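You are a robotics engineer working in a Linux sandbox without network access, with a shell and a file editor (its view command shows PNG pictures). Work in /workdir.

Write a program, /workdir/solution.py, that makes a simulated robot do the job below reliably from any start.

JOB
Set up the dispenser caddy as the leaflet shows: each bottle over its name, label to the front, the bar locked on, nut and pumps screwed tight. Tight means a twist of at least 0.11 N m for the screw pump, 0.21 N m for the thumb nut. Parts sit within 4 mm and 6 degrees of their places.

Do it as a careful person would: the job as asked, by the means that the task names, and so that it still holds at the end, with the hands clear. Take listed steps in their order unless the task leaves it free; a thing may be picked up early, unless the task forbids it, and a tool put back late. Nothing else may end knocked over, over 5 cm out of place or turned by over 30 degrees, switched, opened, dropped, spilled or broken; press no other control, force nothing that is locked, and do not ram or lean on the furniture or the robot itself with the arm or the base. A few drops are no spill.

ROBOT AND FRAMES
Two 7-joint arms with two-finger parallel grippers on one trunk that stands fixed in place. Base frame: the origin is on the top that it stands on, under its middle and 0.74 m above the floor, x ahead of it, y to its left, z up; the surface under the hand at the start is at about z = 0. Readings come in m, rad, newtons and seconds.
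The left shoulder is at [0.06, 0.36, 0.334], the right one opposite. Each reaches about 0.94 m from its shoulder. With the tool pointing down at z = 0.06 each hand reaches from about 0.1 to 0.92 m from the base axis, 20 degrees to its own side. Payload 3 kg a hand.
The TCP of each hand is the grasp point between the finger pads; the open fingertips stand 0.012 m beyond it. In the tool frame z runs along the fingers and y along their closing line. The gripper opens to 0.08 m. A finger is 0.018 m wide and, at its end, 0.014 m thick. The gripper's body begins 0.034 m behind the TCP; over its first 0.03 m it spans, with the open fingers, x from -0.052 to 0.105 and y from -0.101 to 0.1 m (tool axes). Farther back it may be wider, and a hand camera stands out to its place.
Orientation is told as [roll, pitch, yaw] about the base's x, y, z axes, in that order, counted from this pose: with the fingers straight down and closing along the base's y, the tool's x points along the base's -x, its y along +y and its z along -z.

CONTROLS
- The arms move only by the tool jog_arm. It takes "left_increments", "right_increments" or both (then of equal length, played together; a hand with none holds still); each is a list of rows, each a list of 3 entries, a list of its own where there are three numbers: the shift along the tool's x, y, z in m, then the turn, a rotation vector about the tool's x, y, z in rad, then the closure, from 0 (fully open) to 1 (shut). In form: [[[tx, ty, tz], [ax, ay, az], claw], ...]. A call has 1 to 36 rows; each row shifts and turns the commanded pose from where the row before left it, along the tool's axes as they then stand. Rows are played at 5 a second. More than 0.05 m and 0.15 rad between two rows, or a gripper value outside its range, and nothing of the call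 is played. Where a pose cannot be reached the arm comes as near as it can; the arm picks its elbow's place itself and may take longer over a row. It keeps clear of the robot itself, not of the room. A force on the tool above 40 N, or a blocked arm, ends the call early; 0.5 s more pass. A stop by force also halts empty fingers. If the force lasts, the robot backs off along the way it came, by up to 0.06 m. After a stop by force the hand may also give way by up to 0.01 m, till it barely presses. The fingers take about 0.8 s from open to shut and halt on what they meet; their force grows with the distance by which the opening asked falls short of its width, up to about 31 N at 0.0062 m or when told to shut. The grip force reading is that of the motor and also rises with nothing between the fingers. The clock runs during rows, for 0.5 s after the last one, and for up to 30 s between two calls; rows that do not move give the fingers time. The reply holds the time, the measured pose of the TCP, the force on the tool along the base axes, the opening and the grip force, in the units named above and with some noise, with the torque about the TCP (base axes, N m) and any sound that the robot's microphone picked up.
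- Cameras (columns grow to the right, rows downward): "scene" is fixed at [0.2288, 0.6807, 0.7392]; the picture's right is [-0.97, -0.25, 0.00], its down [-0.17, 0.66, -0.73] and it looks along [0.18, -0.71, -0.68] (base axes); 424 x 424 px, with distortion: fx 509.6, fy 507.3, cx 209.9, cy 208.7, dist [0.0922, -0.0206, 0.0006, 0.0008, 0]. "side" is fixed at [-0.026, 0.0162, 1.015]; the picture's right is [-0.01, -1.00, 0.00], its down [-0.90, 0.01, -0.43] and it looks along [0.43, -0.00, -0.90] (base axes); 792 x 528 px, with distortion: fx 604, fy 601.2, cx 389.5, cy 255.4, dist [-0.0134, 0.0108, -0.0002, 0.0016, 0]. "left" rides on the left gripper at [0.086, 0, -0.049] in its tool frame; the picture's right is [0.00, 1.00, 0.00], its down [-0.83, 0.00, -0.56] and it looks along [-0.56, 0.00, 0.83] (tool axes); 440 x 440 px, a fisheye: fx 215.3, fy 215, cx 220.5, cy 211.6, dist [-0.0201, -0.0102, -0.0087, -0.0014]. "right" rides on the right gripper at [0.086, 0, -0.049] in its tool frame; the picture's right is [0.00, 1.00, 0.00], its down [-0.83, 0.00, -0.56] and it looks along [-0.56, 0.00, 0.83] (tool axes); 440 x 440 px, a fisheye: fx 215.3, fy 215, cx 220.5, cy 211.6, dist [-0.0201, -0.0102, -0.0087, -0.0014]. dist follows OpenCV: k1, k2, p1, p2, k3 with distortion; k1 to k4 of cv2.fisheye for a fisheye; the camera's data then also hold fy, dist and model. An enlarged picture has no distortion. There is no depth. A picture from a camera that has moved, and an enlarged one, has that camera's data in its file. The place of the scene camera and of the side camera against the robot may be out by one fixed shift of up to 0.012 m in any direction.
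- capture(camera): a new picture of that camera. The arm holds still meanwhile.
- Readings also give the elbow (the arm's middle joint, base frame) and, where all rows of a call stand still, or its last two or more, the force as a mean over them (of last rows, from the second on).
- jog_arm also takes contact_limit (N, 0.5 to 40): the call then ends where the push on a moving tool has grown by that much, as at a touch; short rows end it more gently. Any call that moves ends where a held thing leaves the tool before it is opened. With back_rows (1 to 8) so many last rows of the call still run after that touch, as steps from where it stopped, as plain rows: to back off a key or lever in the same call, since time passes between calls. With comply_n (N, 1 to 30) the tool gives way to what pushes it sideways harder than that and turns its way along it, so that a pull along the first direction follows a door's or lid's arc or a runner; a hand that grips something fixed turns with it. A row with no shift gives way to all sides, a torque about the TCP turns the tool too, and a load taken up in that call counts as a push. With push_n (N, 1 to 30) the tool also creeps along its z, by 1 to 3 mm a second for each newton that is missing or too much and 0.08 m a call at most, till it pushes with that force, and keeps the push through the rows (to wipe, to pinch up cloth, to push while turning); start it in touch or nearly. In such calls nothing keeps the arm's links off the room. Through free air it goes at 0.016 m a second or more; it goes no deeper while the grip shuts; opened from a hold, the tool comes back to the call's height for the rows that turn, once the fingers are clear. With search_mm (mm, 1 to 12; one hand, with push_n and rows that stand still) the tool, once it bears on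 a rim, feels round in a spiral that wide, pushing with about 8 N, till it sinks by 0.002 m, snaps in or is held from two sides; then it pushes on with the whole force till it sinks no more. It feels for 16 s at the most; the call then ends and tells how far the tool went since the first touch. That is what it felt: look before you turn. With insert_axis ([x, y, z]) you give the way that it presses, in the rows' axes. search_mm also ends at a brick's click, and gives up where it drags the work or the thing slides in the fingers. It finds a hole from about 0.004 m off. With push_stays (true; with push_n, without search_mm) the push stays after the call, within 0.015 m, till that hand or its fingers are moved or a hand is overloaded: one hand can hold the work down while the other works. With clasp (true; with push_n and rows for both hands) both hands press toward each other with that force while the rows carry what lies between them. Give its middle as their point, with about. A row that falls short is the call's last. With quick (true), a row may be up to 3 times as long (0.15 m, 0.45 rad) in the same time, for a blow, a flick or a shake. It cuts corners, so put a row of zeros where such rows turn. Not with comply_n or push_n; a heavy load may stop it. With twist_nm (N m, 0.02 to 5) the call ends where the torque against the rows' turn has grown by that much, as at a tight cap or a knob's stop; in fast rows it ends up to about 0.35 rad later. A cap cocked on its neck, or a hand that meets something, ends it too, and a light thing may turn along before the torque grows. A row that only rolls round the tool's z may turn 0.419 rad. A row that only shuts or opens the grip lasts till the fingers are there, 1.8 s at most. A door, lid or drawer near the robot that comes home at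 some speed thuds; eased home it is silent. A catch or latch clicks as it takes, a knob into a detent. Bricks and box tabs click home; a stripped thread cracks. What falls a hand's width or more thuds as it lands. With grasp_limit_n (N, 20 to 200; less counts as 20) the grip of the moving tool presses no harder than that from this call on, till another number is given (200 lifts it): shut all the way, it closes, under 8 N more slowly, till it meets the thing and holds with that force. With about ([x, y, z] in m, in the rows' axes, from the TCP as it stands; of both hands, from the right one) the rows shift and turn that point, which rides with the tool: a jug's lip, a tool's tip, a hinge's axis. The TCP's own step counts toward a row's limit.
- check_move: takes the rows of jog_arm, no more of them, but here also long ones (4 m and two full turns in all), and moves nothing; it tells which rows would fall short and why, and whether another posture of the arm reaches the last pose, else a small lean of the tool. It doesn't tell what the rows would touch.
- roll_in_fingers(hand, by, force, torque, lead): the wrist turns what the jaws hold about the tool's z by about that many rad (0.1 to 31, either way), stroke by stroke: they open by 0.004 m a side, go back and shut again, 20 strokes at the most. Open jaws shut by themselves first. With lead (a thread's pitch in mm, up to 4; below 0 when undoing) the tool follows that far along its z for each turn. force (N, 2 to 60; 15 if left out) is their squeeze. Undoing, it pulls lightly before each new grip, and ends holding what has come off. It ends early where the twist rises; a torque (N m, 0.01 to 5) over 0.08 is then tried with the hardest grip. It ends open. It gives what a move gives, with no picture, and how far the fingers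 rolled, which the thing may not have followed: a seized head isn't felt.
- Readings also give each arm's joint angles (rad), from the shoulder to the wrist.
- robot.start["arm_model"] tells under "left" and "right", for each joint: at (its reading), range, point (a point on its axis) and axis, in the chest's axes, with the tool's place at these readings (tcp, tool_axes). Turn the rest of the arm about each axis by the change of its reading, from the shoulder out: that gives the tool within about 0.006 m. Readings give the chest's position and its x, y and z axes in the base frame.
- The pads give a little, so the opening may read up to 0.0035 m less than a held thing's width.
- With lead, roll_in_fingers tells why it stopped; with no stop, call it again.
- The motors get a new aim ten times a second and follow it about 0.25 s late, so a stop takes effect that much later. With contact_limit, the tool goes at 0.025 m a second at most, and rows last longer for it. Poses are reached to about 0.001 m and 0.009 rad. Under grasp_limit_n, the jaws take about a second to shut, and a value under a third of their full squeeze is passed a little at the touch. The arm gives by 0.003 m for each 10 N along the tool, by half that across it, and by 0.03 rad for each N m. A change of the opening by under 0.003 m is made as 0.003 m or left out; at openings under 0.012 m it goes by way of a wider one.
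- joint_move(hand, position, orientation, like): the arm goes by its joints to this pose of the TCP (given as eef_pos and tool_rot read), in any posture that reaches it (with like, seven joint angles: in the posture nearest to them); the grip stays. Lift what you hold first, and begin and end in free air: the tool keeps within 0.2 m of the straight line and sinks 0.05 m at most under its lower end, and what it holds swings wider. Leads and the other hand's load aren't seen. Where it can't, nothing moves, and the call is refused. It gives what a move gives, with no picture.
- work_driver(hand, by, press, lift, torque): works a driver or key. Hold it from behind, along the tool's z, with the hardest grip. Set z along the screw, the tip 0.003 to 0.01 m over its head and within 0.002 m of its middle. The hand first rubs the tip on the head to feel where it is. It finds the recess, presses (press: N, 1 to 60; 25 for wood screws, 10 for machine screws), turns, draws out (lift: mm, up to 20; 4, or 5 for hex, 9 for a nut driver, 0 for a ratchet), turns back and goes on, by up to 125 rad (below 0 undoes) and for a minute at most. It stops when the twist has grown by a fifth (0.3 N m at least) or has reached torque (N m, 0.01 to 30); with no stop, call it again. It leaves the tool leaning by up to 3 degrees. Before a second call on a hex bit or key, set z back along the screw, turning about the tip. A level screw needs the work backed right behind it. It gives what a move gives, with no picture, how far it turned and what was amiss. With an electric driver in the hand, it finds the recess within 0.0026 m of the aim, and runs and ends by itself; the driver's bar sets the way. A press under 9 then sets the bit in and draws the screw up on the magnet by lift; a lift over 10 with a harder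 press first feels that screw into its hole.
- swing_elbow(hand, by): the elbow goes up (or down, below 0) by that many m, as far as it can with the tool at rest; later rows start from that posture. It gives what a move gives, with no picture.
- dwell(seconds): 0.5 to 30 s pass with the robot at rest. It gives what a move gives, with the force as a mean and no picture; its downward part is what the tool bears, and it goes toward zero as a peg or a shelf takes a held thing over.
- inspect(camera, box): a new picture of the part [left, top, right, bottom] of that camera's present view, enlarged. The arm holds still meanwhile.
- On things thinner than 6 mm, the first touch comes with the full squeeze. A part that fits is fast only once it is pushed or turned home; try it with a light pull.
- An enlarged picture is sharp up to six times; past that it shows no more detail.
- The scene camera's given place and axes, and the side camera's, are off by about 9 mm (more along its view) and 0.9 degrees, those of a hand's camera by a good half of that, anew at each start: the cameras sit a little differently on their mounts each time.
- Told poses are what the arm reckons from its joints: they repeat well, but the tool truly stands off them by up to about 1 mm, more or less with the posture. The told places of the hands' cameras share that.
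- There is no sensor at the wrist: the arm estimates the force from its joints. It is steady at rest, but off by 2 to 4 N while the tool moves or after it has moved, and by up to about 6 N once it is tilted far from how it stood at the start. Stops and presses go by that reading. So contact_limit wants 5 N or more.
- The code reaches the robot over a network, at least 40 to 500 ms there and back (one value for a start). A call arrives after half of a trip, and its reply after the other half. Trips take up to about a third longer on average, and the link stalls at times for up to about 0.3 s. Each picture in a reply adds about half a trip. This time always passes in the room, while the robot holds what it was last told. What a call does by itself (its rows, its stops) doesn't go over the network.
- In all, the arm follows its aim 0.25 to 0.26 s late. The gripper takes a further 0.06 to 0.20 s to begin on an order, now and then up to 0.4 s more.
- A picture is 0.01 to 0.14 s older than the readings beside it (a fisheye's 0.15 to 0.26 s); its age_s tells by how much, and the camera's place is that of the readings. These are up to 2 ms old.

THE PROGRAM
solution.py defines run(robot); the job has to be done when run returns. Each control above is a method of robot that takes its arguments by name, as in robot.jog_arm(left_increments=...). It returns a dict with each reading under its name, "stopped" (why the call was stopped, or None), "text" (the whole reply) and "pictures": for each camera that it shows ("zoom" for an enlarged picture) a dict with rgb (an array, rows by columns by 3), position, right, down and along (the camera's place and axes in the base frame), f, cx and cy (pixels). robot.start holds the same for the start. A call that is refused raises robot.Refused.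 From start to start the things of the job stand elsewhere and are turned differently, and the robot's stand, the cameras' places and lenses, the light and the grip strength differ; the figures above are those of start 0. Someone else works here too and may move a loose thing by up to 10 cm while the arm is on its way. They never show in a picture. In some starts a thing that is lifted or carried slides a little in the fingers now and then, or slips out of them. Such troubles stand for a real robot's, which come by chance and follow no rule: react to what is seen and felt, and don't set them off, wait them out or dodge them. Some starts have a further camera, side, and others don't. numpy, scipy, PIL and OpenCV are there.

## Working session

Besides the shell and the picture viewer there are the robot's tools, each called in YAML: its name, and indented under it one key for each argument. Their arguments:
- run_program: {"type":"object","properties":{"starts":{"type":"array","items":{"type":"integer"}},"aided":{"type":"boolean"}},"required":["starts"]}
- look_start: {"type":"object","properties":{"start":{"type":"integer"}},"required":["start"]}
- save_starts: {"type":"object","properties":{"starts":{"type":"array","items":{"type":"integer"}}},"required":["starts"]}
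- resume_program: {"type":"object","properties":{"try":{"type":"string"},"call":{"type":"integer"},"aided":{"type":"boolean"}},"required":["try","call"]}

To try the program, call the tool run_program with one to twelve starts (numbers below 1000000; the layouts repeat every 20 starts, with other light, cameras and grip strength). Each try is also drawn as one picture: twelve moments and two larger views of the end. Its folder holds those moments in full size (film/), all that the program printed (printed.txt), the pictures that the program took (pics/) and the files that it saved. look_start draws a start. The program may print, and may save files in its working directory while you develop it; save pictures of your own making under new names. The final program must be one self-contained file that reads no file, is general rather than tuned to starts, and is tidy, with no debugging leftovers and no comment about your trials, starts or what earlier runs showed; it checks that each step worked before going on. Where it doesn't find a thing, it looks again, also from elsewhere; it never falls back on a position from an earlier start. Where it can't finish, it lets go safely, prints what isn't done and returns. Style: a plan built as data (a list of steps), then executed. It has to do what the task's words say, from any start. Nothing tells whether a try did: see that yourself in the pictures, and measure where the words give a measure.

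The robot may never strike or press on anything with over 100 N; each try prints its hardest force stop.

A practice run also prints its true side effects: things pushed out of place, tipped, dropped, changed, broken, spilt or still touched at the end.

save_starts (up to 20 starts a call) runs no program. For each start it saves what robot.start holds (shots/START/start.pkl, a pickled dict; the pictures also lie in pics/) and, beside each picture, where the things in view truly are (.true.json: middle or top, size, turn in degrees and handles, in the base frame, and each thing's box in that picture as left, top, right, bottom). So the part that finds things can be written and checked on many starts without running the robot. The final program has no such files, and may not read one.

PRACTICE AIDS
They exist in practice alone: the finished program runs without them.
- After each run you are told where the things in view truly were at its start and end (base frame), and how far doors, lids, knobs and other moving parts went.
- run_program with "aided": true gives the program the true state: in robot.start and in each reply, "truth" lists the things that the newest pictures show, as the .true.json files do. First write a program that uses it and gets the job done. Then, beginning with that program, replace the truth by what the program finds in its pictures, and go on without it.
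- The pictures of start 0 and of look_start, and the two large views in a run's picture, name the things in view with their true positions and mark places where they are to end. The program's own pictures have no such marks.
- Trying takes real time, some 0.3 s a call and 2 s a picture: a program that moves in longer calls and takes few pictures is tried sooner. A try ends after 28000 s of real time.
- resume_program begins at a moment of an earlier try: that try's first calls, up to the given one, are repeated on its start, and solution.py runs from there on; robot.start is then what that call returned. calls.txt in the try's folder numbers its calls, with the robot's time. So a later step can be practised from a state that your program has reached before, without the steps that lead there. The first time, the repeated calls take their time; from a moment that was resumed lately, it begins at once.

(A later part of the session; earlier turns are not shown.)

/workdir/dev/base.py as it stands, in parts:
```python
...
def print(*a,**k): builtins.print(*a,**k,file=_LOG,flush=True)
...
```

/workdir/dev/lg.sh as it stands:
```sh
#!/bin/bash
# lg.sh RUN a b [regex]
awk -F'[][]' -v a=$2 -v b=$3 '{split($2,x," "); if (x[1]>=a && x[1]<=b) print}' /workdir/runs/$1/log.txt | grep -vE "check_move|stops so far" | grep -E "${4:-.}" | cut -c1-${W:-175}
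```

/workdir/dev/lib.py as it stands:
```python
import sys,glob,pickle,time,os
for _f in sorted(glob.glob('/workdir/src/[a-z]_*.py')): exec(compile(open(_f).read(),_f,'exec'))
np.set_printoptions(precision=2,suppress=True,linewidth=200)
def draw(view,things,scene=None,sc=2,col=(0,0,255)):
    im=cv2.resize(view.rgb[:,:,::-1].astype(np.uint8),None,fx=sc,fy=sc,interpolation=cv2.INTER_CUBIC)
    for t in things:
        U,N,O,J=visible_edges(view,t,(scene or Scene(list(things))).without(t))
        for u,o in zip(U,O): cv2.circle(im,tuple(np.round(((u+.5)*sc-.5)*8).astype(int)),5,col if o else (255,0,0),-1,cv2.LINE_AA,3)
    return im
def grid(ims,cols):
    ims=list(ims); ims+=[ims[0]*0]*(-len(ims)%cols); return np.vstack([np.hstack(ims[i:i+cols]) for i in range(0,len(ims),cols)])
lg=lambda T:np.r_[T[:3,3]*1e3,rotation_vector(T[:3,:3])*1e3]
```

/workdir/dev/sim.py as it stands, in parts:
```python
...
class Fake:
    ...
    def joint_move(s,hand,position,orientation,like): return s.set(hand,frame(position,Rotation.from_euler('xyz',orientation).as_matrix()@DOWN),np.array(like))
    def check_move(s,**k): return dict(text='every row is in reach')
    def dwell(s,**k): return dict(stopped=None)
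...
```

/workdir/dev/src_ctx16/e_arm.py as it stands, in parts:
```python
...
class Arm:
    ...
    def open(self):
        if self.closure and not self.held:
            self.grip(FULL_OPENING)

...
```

```bash
cd /workdir; ls runs/060_start205 runs/060_start205/film; ls runs/060_start205/pics | wc -l; ls runs/060_start205/pics | head -5; cat runs/060_start205/printed.txt | head -3; sed -n '1,4p' runs/060_start205/calls.txt | cut -c1-250; wc -l runs/060_start205/calls.txt
```

```text
runs/060_start205:
calls.txt
film
film.png
pics
printed.txt
solution.py

runs/060_start205/film:
00_0s.png
01_73s.png
02_147s.png
03_297s.png
04_463s.png
05_718s.png
06_1036s.png
07_1278s.png
08_1578s.png
09_2050s.png
10_2524s.png
11_3063s.png
716
000_left.json
000_left.png
000_right.json
000_right.png
000_scene.json
done: find the things on the table
done: stand the shampoo over its name, label to the front
trouble: the conditioner bottle has slipped
1 2.0 s jog_arm
2 3.4 s jog_arm
3 5.5 s joint_move
4 7.0 s joint_move
1694 runs/060_start205/calls.txt
```

View /workdir/runs/060_start205/film.png

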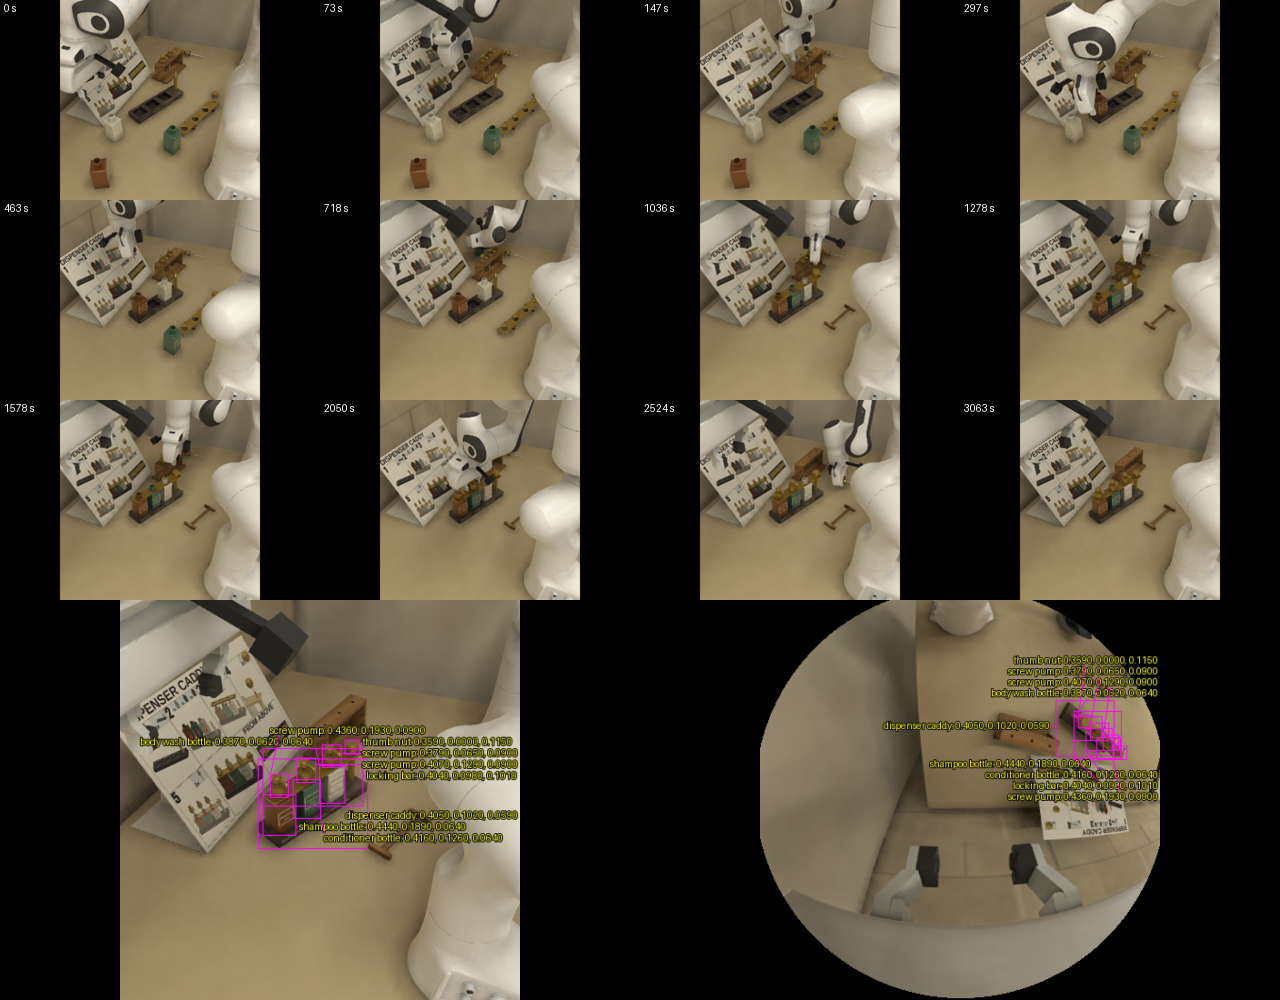

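```bash
cd /workdir && python3 - <<'EOF'
import glob,cv2,numpy as np,re,json
run='runs/060_start205'
calls=[l.split() for l in open(run+'/calls.txt')]
pics=sorted(glob.glob(run+'/pics/*.png'))
print(pics[4:12], pics[-3:])
shots=[c for c in calls if c[3] in('capture','inspect')]
print(len(shots),len([p for p in pics if not p.split('/')[-1].startswith('000')]))
rest=[p for p in pics if not p.split('/')[-1].startswith('000')]
ims=[]
for p,c in zip(rest,shots):
    if float(c[1])>2150 and 'zoom' in p:
        im=cv2.resize(cv2.imread(p),(200,200),interpolation=cv2.INTER_AREA); cv2.putText(im,f'{c[0]} {float(c[1]):.0f}s',(3,14),0,.45,(0,255,255),1); ims.append(im)
print(len(ims)); ims=ims[:54]
while len(ims)%9: ims.append(ims[0]*0)
cv2.imwrite('dev/v/a.png',np.vstack([np.hstack(ims[i:i+9]) for i in range(0,len(ims),9)]))
EOF
```

```text
['runs/060_start205/pics/010_left.png', 'runs/060_start205/pics/013_left.png', 'runs/060_start205/pics/022_right.png', 'runs/060_start205/pics/026_right.png', 'runs/060_start205/pics/034_right.png', 'runs/060_start205/pics/035_zoom.png', 'runs/060_start205/pics/042_right.png', 'runs/060_start205/pics/043_zoom.png'] ['runs/060_start205/pics/991_right.png', 'runs/060_start205/pics/992_zoom.png', 'runs/060_start205/pics/999_right.png']
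354 354
45
```

View /workdir/dev/v/a.png

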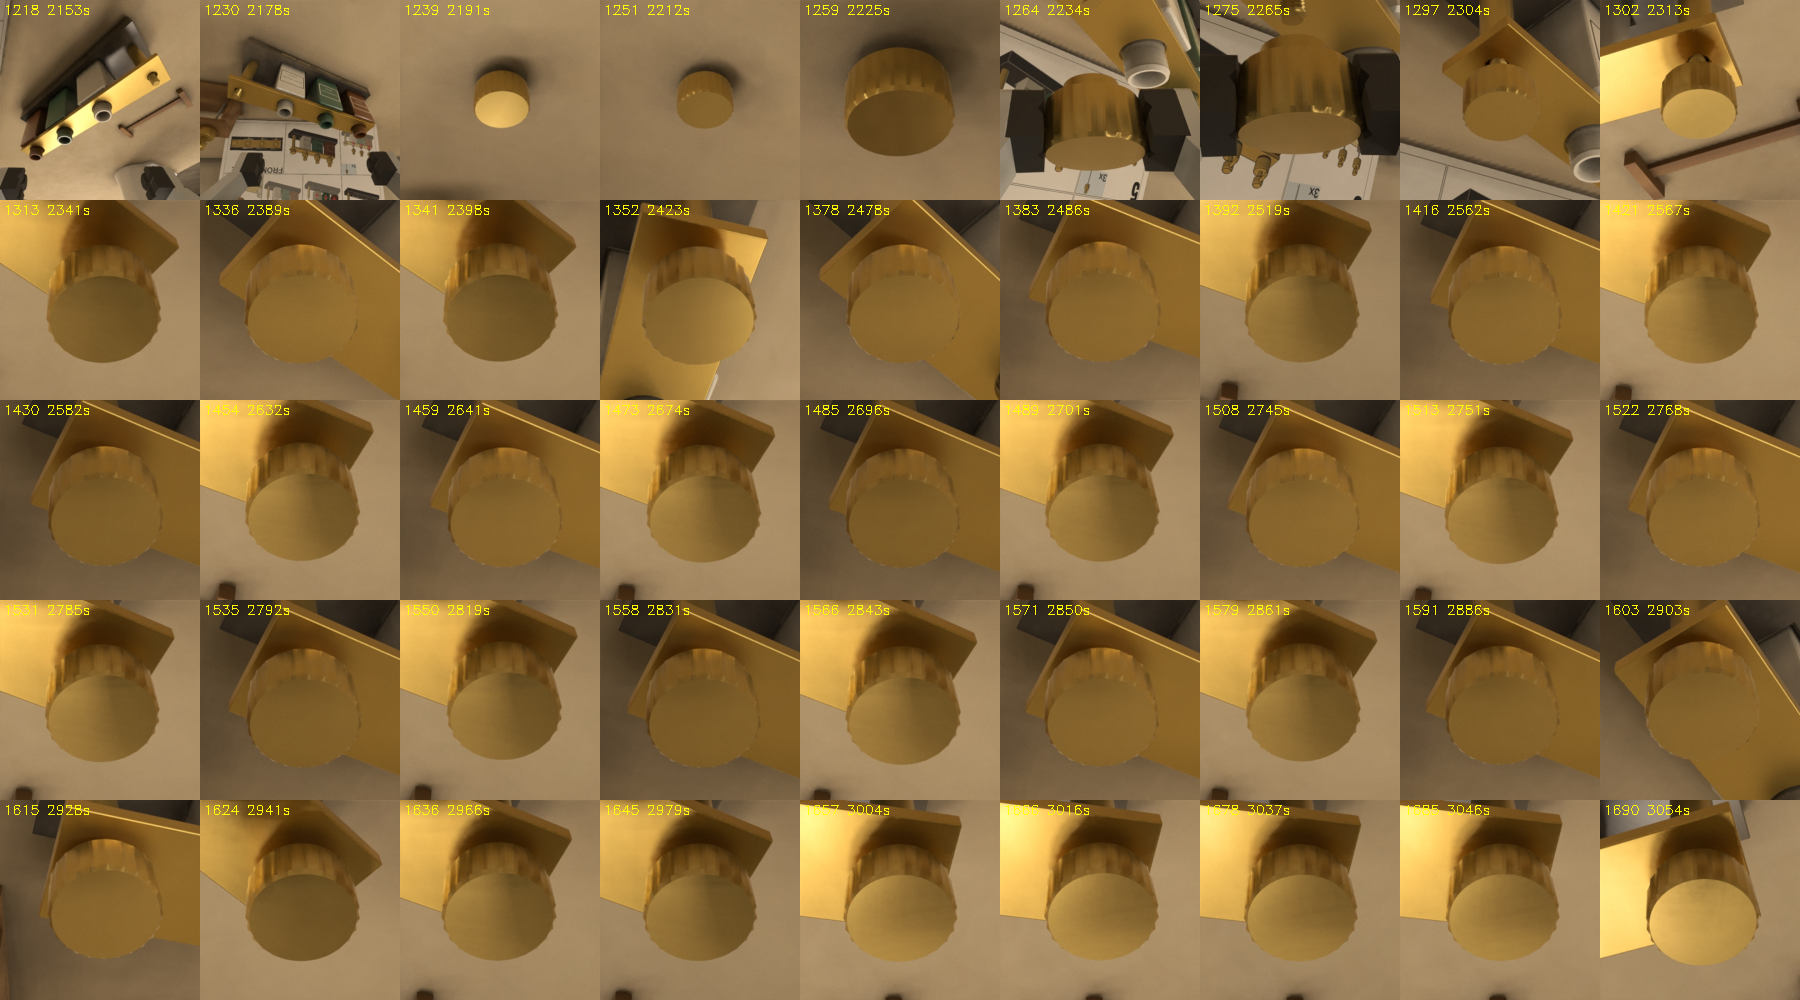

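```bash
cd /workdir && cat > dev/mz.py <<'EOF'
import glob,cv2,numpy as np,sys
run='/workdir/runs/'+sys.argv[1]; a,b=map(int,sys.argv[2:4]); kind=sys.argv[4] if len(sys.argv)>4 else 'zoom'; S=int(sys.argv[5]) if len(sys.argv)>5 else 200; W=1800//S
T={int(l.split()[0]):float(l.split()[1]) for l in open(run+'/calls.txt')}
ims=[]
for n,p in sorted((int(p.split('/')[-1].split('_')[0]),p) for p in glob.glob(run+'/pics/*.png')):
    if a<=n<=b and (kind=='all' or ('zoom' in p)==(kind=='zoom')):
        im=cv2.resize(cv2.imread(p),(S,S),interpolation=cv2.INTER_AREA); cv2.putText(im,f'{n} {T.get(n,0):.0f}s',(3,14),0,.45,(0,255,255),1); ims.append(im)
print(len(ims))
while len(ims)%W: ims.append(ims[0]*0)
cv2.imwrite('/workdir/dev/v/a.png',np.vstack([np.hstack(ims[i:i+W]) for i in range(0,len(ims),W)]))
EOF
python3 dev/mz.py 060_start205 1230 1600
```

```text
33
```

View /workdir/dev/v/a.png

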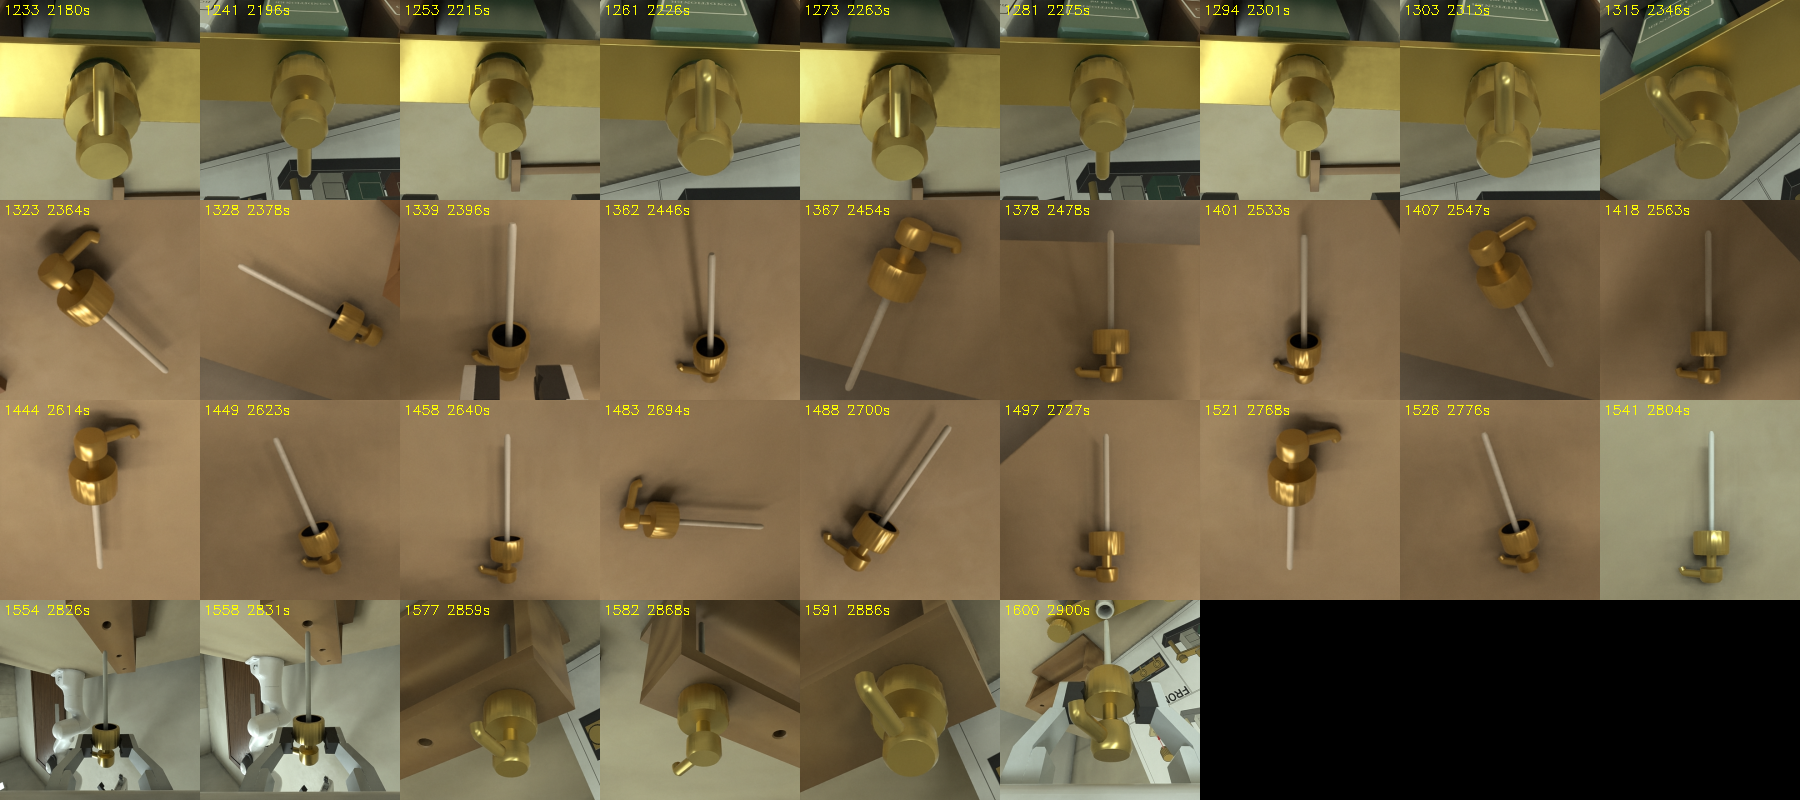

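```bash
cd /workdir && python3 dev/mz.py 060_start205 1320 1545 full 300; cat runs/060_start205/pics/1338_right.json; sed -n 1328,1362p runs/060_start205/calls.txt | awk '{printf "%s:%s ",$1,$4}'; echo; sed -n 1367,1402p runs/060_start205/calls.txt | awk '{printf "%s:%s ",$1,$4}'; echo;  sed -n 1407,1545p runs/060_start205/calls.txt | awk '{printf "%s:%s ",$1,$4}' | sed 's/jog_arm/j/g;s/joint_move/J/g;s/check_move/C/g'; sed -n 1,80p dev/sim.py
```

```text
18
{"position": [0.2865, -0.3386, 0.133], "right": [0.1192, 0.9929, 0.0024], "down": [0.8194, -0.0997, 0.5645], "along": [0.5607, -0.0653, -0.8254], "f": 215.3, "cx": 220.5, "cy": 211.6, "fy": 215.0, "dist": [-0.0201, -0.0102, -0.0087, -0.0014], "model": "fisheye", "age_s": 0.226}1328:jog_arm 1329:check_move 1330:joint_move 1331:joint_move 1332:joint_move 1333:jog_arm 1334:dwell 1335:dwell 1336:capture 1337:inspect 1338:check_move 1339:joint_move 1340:dwell 1341:capture 1342:inspect 1343:check_move 1344:check_move 1345:check_move 1346:jog_arm 1347:dwell 1348:joint_move 1349:joint_move 1350:jog_arm 1351:dwell 1352:capture 1353:inspect 1354:jog_arm 1355:jog_arm 1356:jog_arm 1357:jog_arm 1358:dwell 1359:jog_arm 1360:check_move 1361:jog_arm 1362:joint_move 
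1367:jog_arm 1368:jog_arm 1369:jog_arm 1370:dwell 1371:jog_arm 1372:check_move 1373:jog_arm 1374:joint_move 1375:jog_arm 1376:dwell 1377:dwell 1378:capture 1379:inspect 1380:check_move 1381:joint_move 1382:dwell 1383:capture 1384:inspect 1385:check_move 1386:check_move 1387:check_move 1388:jog_arm 1389:dwell 1390:joint_move 1391:dwell 1392:capture 1393:inspect 1394:jog_arm 1395:jog_arm 1396:jog_arm 1397:jog_arm 1398:dwell 1399:jog_arm 1400:check_move 1401:jog_arm 1402:joint_move 
1407:j 1408:j 1409:dwell 1410:j 1411:C 1412:J 1413:j 1414:dwell 1415:dwell 1416:capture 1417:inspect 1418:C 1419:J 1420:dwell 1421:capture 1422:inspect 1423:C 1424:C 1425:C 1426:j 1427:dwell 1428:J 1429:dwell 1430:capture 1431:inspect 1432:j 1433:j 1434:j 1435:j 1436:dwell 1437:j 1438:C 1439:J 1440:J 1441:j 1442:j 1443:j 1444:j 1445:j 1446:dwell 1447:j 1448:C 1449:j 1450:J 1451:j 1452:dwell 1453:dwell 1454:capture 1455:inspect 1456:C 1457:J 1458:dwell 1459:capture 1460:inspect 1461:J 1462:J 1463:C 1464:C 1465:C 1466:j 1467:dwell 1468:J 1469:J 1470:J 1471:j 1472:dwell 1473:capture 1474:inspect 1475:j 1476:j 1477:j 1478:j 1479:dwell 1480:j 1481:C 1482:j 1483:j 1484:dwell 1485:capture 1486:inspect 1487:j 1488:dwell 1489:capture 1490:inspect 1491:j 1492:j 1493:j 1494:j 1495:j 1496:j 1497:j 1498:dwell 1499:j 1500:C 1501:j 1502:J 1503:J 1504:j 1505:j 1506:dwell 1507:dwell 1508:capture 1509:inspect 1510:C 1511:J 1512:dwell 1513:capture 1514:inspect 1515:C 1516:C 1517:C 1518:j 1519:dwell 1520:J 1521:dwell 1522:capture 1523:inspect 1524:j 1525:j 1526:dwell 1527:j 1528:C 1529:J 1530:dwell 1531:capture 1532:inspect 1533:j 1534:dwell 1535:capture 1536:inspect 1537:j 1538:j 1539:j 1540:j 1541:j 1542:dwell 1543:j 1544:dwell 1545:J """kinematic stand-in: sim.py [-m] starts"""
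import sys; sys.path.insert(0,"/workdir/dev")
exec(open("/workdir/dev/lib.py").read()); from t8 import layout
RIGHT={0:-.602,2:-.602,4:-.558,7:-.718,8:-.682,10:-.502,14:-.594,15:-.606,16:-.61,17:-.566,19:-.642,13:-.606}
class Fake:
    class Refused(Exception): pass
    def __init__(s,n):
        s.start=pickle.load(open(f'/workdir/shots/{n}/start.pkl','rb')); s.calls=0
    def set(s,side,pose,q=None):
        a=s.job.rig.arms[side]; q=a.posture(pose) if q is None else q; s.calls+=1
        r={'stopped':None,'text':'',f'{side}_eef_pos':pose[:3,3],f'{side}_tool_rot':Rotation.from_matrix(pose[:3,:3]@DOWN).as_euler('xyz')}
        if q is None: 0 and print('   !no IK',side,pose[:3,3])
        else:
            r[f'{side}_joint angles']=q; P=a.linkage.forward(q)[1]; r[f'{side}_elbow']=P[3]
            s.miny=min(getattr(s,'miny',1),P[2:5,1].min()-s.job.scene.right)
        return r
    def jog_arm(s,left_increments=None,right_increments=None,**k):
        side='left' if left_increments else 'right'; a=s.job.rig.arms[side]; pose=a.pose
        for t,w,c in left_increments or right_increments: pose=pose@frame(t,rotation(w))
        r=s.set(side,pose); w=(1-c)*.08
        if c==1: w=a.held_width if a.held else s.target
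        r[f'{side}_gripper_width']=w; r['stopped']='torque' if 'twist_nm' in k and s.job.nut.goals[0].turned>37.9 else None; return r
    def joint_move(s,hand,position,orientation,like): return s.set(hand,frame(position,Rotation.from_euler('xyz',orientation).as_matrix()@DOWN),np.array(like))
    def check_move(s,**k): return dict(text='every row is in reach')
    def dwell(s,**k): return dict(stopped=None)
    def roll_in_fingers(s,hand,**k):
        p=s.job.rig.arms[hand].pose; p[2,3]=.1185; return dict(s.set(hand,p),text='rose to the torque')
class V:
    def __init__(s,a): s.eye=apply(a.pose,CAMERA); s.detail=None
swivelled=lambda t,*a:t.pose
Arm.look=lambda a,p=None:V(a)
read_label=lambda *a:True
calibrate=lambda *a:0
Scene.find_sides=lambda *a:None
class J(Job):
    def take_stock(j,views,items,slack,anew=None):
        for it in items:
            if it.pose is None: it.pose=j.truth[it]
        if j.rest.pose is None: j.rest.pose=j.rest0
    def refit(j,*a,**k): pass
    def approach(j,arm,part,grasp):
        j.rig.robot.target=part.width(grasp); return Job.approach(j,arm,part,grasp)
    def check_all(j): j.views_of(j.caddy,2,j.arms); j.leave()
    def watch(j,part,view):
        part.pose[2,3]=max(part.pose[2,3],.108 if part.name=='pump' else .104); o=inverse(j.caddy.pose)@part.pose
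        if part.name=='pump' and part.goals[0].turned>12.7: o=o@spin(.5*Z)
        return o
    def plan_stroke(j,*a):
        r=Job.plan_stroke(j,*a); j.log[-1]+=r[0].side[0]; return r
    def plan_pick(j,part,f=1):
        if f>1: j.log.append('FINE')
        t=time.time(); r=Job.plan_pick(j,part,f)
        if not r: return
        gp=hand_fits(r[0],part.pose@r[1],part.opening(r[1]),Room(j.scene)); j.log+=[f'[{gp*1e3:.1f}]']*int(gp<.003); j.log.append(f"{part.name[:4]}:{r[0].side[0]}{np.degrees(HALF-tilt_of(part.pose@r[1])):.0f}"+(f'({time.time()-t:.0f}s)' if time.time()-t>15 else '')+('/slide' if len(r[2])>1 else '')+('/LEN' if part.grip(r[1]) is part.pinch else '/TUBE' if r[1][2,3]<-.015 else '/NECK' if part.sides==4 and part.grip(r[1]).round else '')); return r
    def draw_out(j,part):
        p=part.pose; j.rig.robot.target=0; t=time.time(); Job.draw_out(j,part); j.log.append(f'DRAW{np.linalg.norm(p[:3,3]-part.pose[:3,3])*100:.0f}({time.time()-t:.0f}s)')
    def set_down(j,arm,place):
        r=Job.set_down(j,arm,place); j.placed=(arm.held,place.pose); j.log[-1]+='>'+(place.anchor.name[:4] if place.anchor else 'TABLE')+f"{np.degrees(HALF-tilt_of(arm.pose)):.0f}"; return r
    def deliver(j,*a):
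        Job.deliver(j,*a); it,P=j.placed; it.pose=P
        if it is j.nut and -.5<P[2,2]<-.1: it.pose=frame(P[:3,3]*(1,1,0)+.0148*Z,rotation(turn_onto(P[:3,2],P[:3,2]*(1,1,0)))@P[:3,:3])
def setup(n,seed=0,move=False):
    rng=np.random.default_rng(n+100*seed); rb=Fake(n); j=J(rb); rb.job=j; j.log=[]; T=layout(n); j.truth={}; j.scene.right=RIGHT.get(n,-.58); j.scene.left=.65
    names={'dispenser caddy':[j.caddy],'pump stand':[j.stand],'leaflet':[j.leaflet],'locking bar':[j.bar],'thumb nut':[j.nut],'screw pump':list(j.pumps),**{k+' bottle':[b] for k,b in j.bottles.items()}}; lie=[]
    for t in T:
        if names.get(t['name']):
            it=names[t['name']].pop()
            if t['tilt']>20: lie.append((it,t)); continue
            P=standing(0*Z,np.radians(t['yaw'])); it.pose=shifted(P,np.array(t['centre'])-apply(P,it.shape.middle))
            if abs(it.pose[2,3])<.0011: it.pose[2,3]=0
    if j.nut.pose is None: j.nut.pose=frame((.26,-.2,0))
    for it in names['screw pump']: lie.append((it,dict(centre=[.3,-.35,0])))
    j.rest.pose=j.rest0=j.bar.pose@frame((.005,0,-REST_TOP))
    for it,t in lie:
        room=Room(j.scene)
        for k in range(300):
            if t['centre'][2]>.018 and t['centre'][2]<.03:
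                rest=lying(it.shape,PUMP_ROLL*float(os.environ.get('SG',-1))); z=np.array([.33,-.944,0]); P=standing(0*Z,heading(z)-heading(rest[:3,2]))@rest; it.pose=shifted(P,(np.array(t['centre'])+rng.normal(size=3)*k*.0001-apply(P,(it.shape.low+it.shape.high)/2))*(1,1,0)+.008*Z)
                if room.gap(it)>-.001: break
                continue
```

View /workdir/dev/v/a.png

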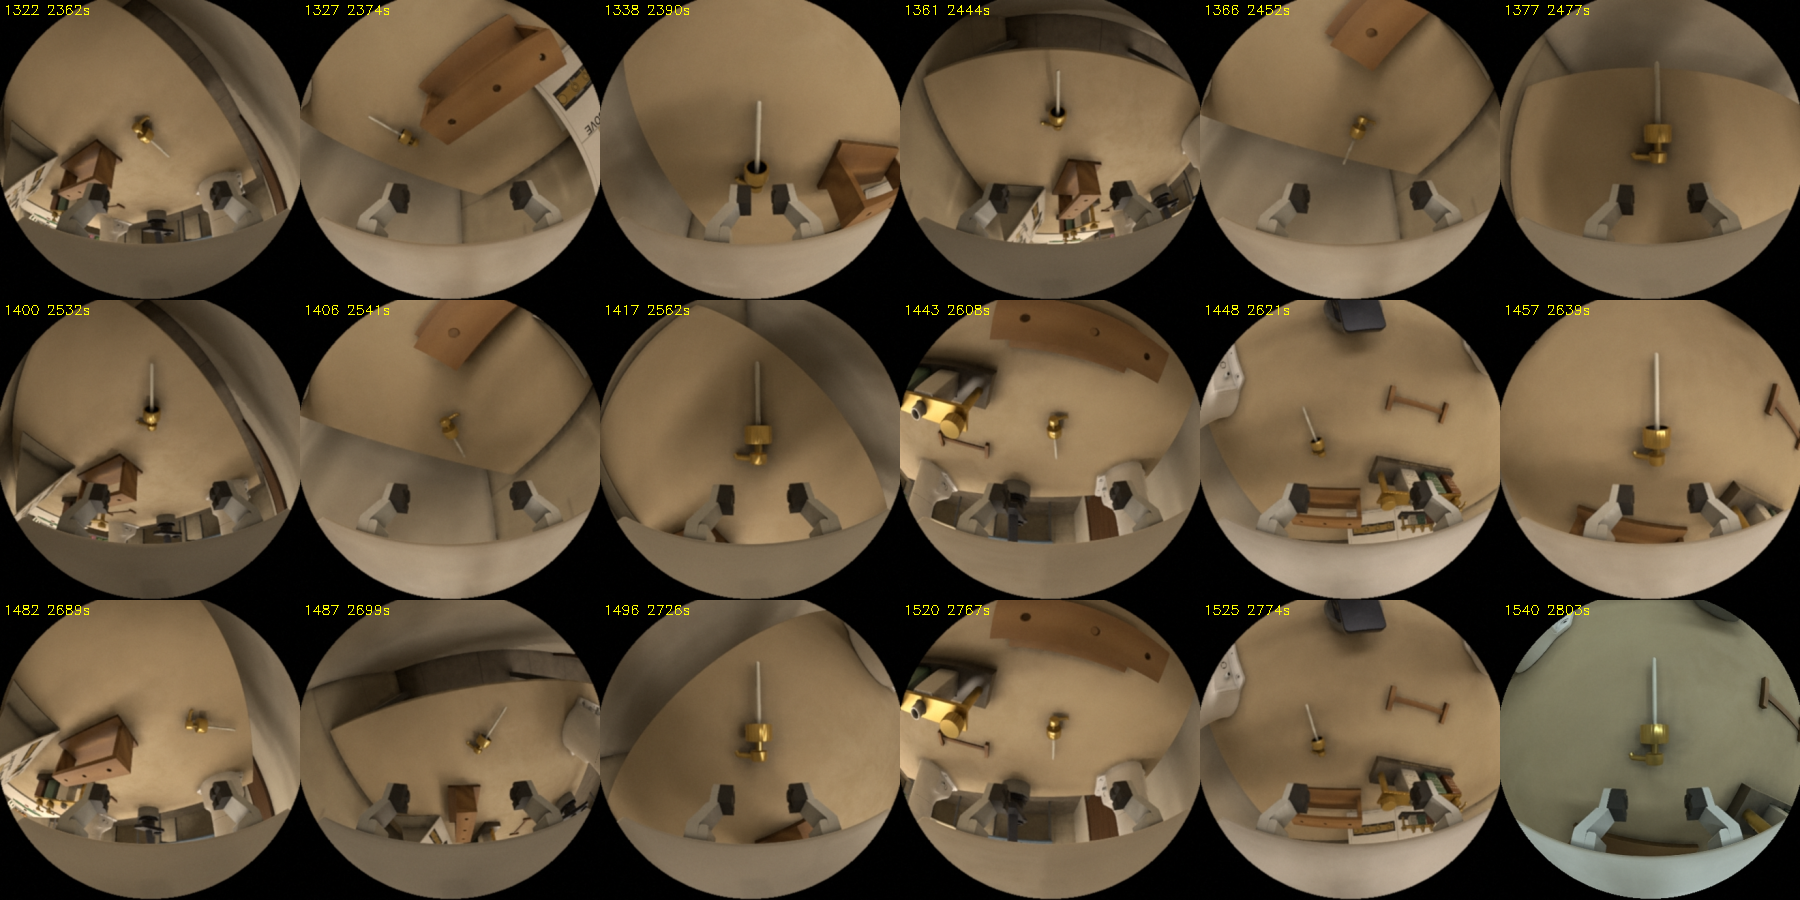

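```bash
cd /workdir/dev && ./lg.sh 057_start165 1170 1473 'PICK|trouble|SET|locate|table' | cut -c1-200; grep table ../runs/057_start165/log.txt | head -2; for r in ../runs/05[1679]_* ../runs/049_*; do echo -n "$(basename $r):$(grep -c "SET pump True.*table" $r/log.txt)/$(grep -c "SET .*bottle True.*table" $r/log.txt)/$(grep -c "SET bar True.*table" $r/log.txt)/$(grep -c "SET nut True.*table" $r/log.txt) "; done
```

```text
[1196  2016 2559]  locate pump v2 s0.7 m0.80 o0.72 sc24 [ 401.7 -353.6   14.5] y84 t90.0 err[ 0.4 -0.4  0.1] dy1 T90
[1199  2016 2589] PICK pump right spot[  0.   0. -30.] z[ 0.92 -0.39  0.  ] x[ 0. -0. -1.] out [ 0.  0. 40.]
[1217  2070 2611] SET pump True z -1.2 on ('table', array([ 0.51, -0.4 ,  0.02]), np.float64(0.0))
[1232  2089 2631]  locate pump v2 s0.7 m0.74 o0.71 sc25 [ 508.1 -406.2   14.5] y-176 t90.0 err[ 0.2 -0.2  0.1] dy-0 T90
[1235  2089 2642] PICK pump right spot[-7.6  3.2 20.8] z[ 0.8  -0.34 -0.5 ] x[-0.46  0.2  -0.87] out [ 0.  0. 40.]
[1258  2148 2683] SET pump True z -1.1 on ('table', array([ 0.25, -0.13,  0.02]), np.float64(0.0))
[1274  2173 2705]  locate pump v2 s0.7 m0.76 o0.72 sc23 [ 248.7 -121.5   14.5] y89 t90.0 err[-0.  -0.1  0.1] dy-0 T90
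[1277  2173 2717] PICK pump right spot[-7.6  3.2 20.8] z[ 0.8  -0.34 -0.5 ] x[-0.46  0.2  -0.87] out [ 0.  0. 40.]
[1307  2244 2760] SET pump True z -0.1 on pump stand
[1323  2266 2774]  locate pump v2 s0.7 m0.83 o0.72 sc34 [ 435.2 -223.6   94. ] y110 t0.0 err[-0.6 -0.7 -0.5] dy-0 T0
[1326  2266 2778] PICK pump right spot[ 0.   0.  18.5] z[ 0.  0. -1.] x[0.5  0.87 0.  ] out [  0.   0. 108.]
[1351  2313 2816] SET pump True z -0.5 on caddy
[1366  2333 2832]  locate pump v2 s0.4 m0.88 o0.78 sc12 [387.5  59.5 113.5] y-110 t0.0 err[ 0.4 -0.5 -1. ] dy1 T0
[  22    28   20] table 0.814 -0.506 0.78
[  95   157  384] table 0.806 -0.506 0.742
051_start111:0/1/1/0 051_start112:0/0/0/0 051_start114:0/0/0/0 051_start115:0/0/0/0 051_start116:1/0/1/0 051_start117:0/1/0/0 051_start118:0/0/0/3 051_start120:2/0/1/0 051_start121:1/1/1/0 051_start122:0/3/0/0 051_start124:2/1/0/0 051_start127:0/0/0/0 056_start136:1/0/0/0 056_start139:0/0/0/0 056_start140:1/0/1/0 056_start141:3/1/1/0 056_start142:0/1/0/0 056_start144:1/1/0/0 056_start147:2/0/0/0 056_start150:0/0/3/0 056_start154:1/0/0/0 056_start157:0/1/0/0 056_start158:0/0/0/0 056_start167:1/0/1/0 057_start163:0/1/0/0 057_start165:2/0/0/1 057_start166:0/0/0/0 057_start168:0/0/0/0 057_start169:0/0/0/0 057_start170:0/0/1/0 057_start171:0/2/0/0 057_start172:0/0/0/0 057_start173:0/0/0/0 057_start175:0/0/0/0 057_start178:0/0/0/0 057_start187:1/0/1/0 059_start166:0/0/0/1 049_start100:0/3/0/0 049_start104:1/1/0/0 049_start107:1/0/0/0 049_start110:0/0/1/0 049_start67:1/0/0/0 049_start79:0/0/0/0 049_start80:1/0/1/1 049_start84:1/1/1/0 049_start87:2/0/1/0 049_start90:0/0/1/0 049_start94:1/0/0/0 049_start97:2/1/0/0 
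```

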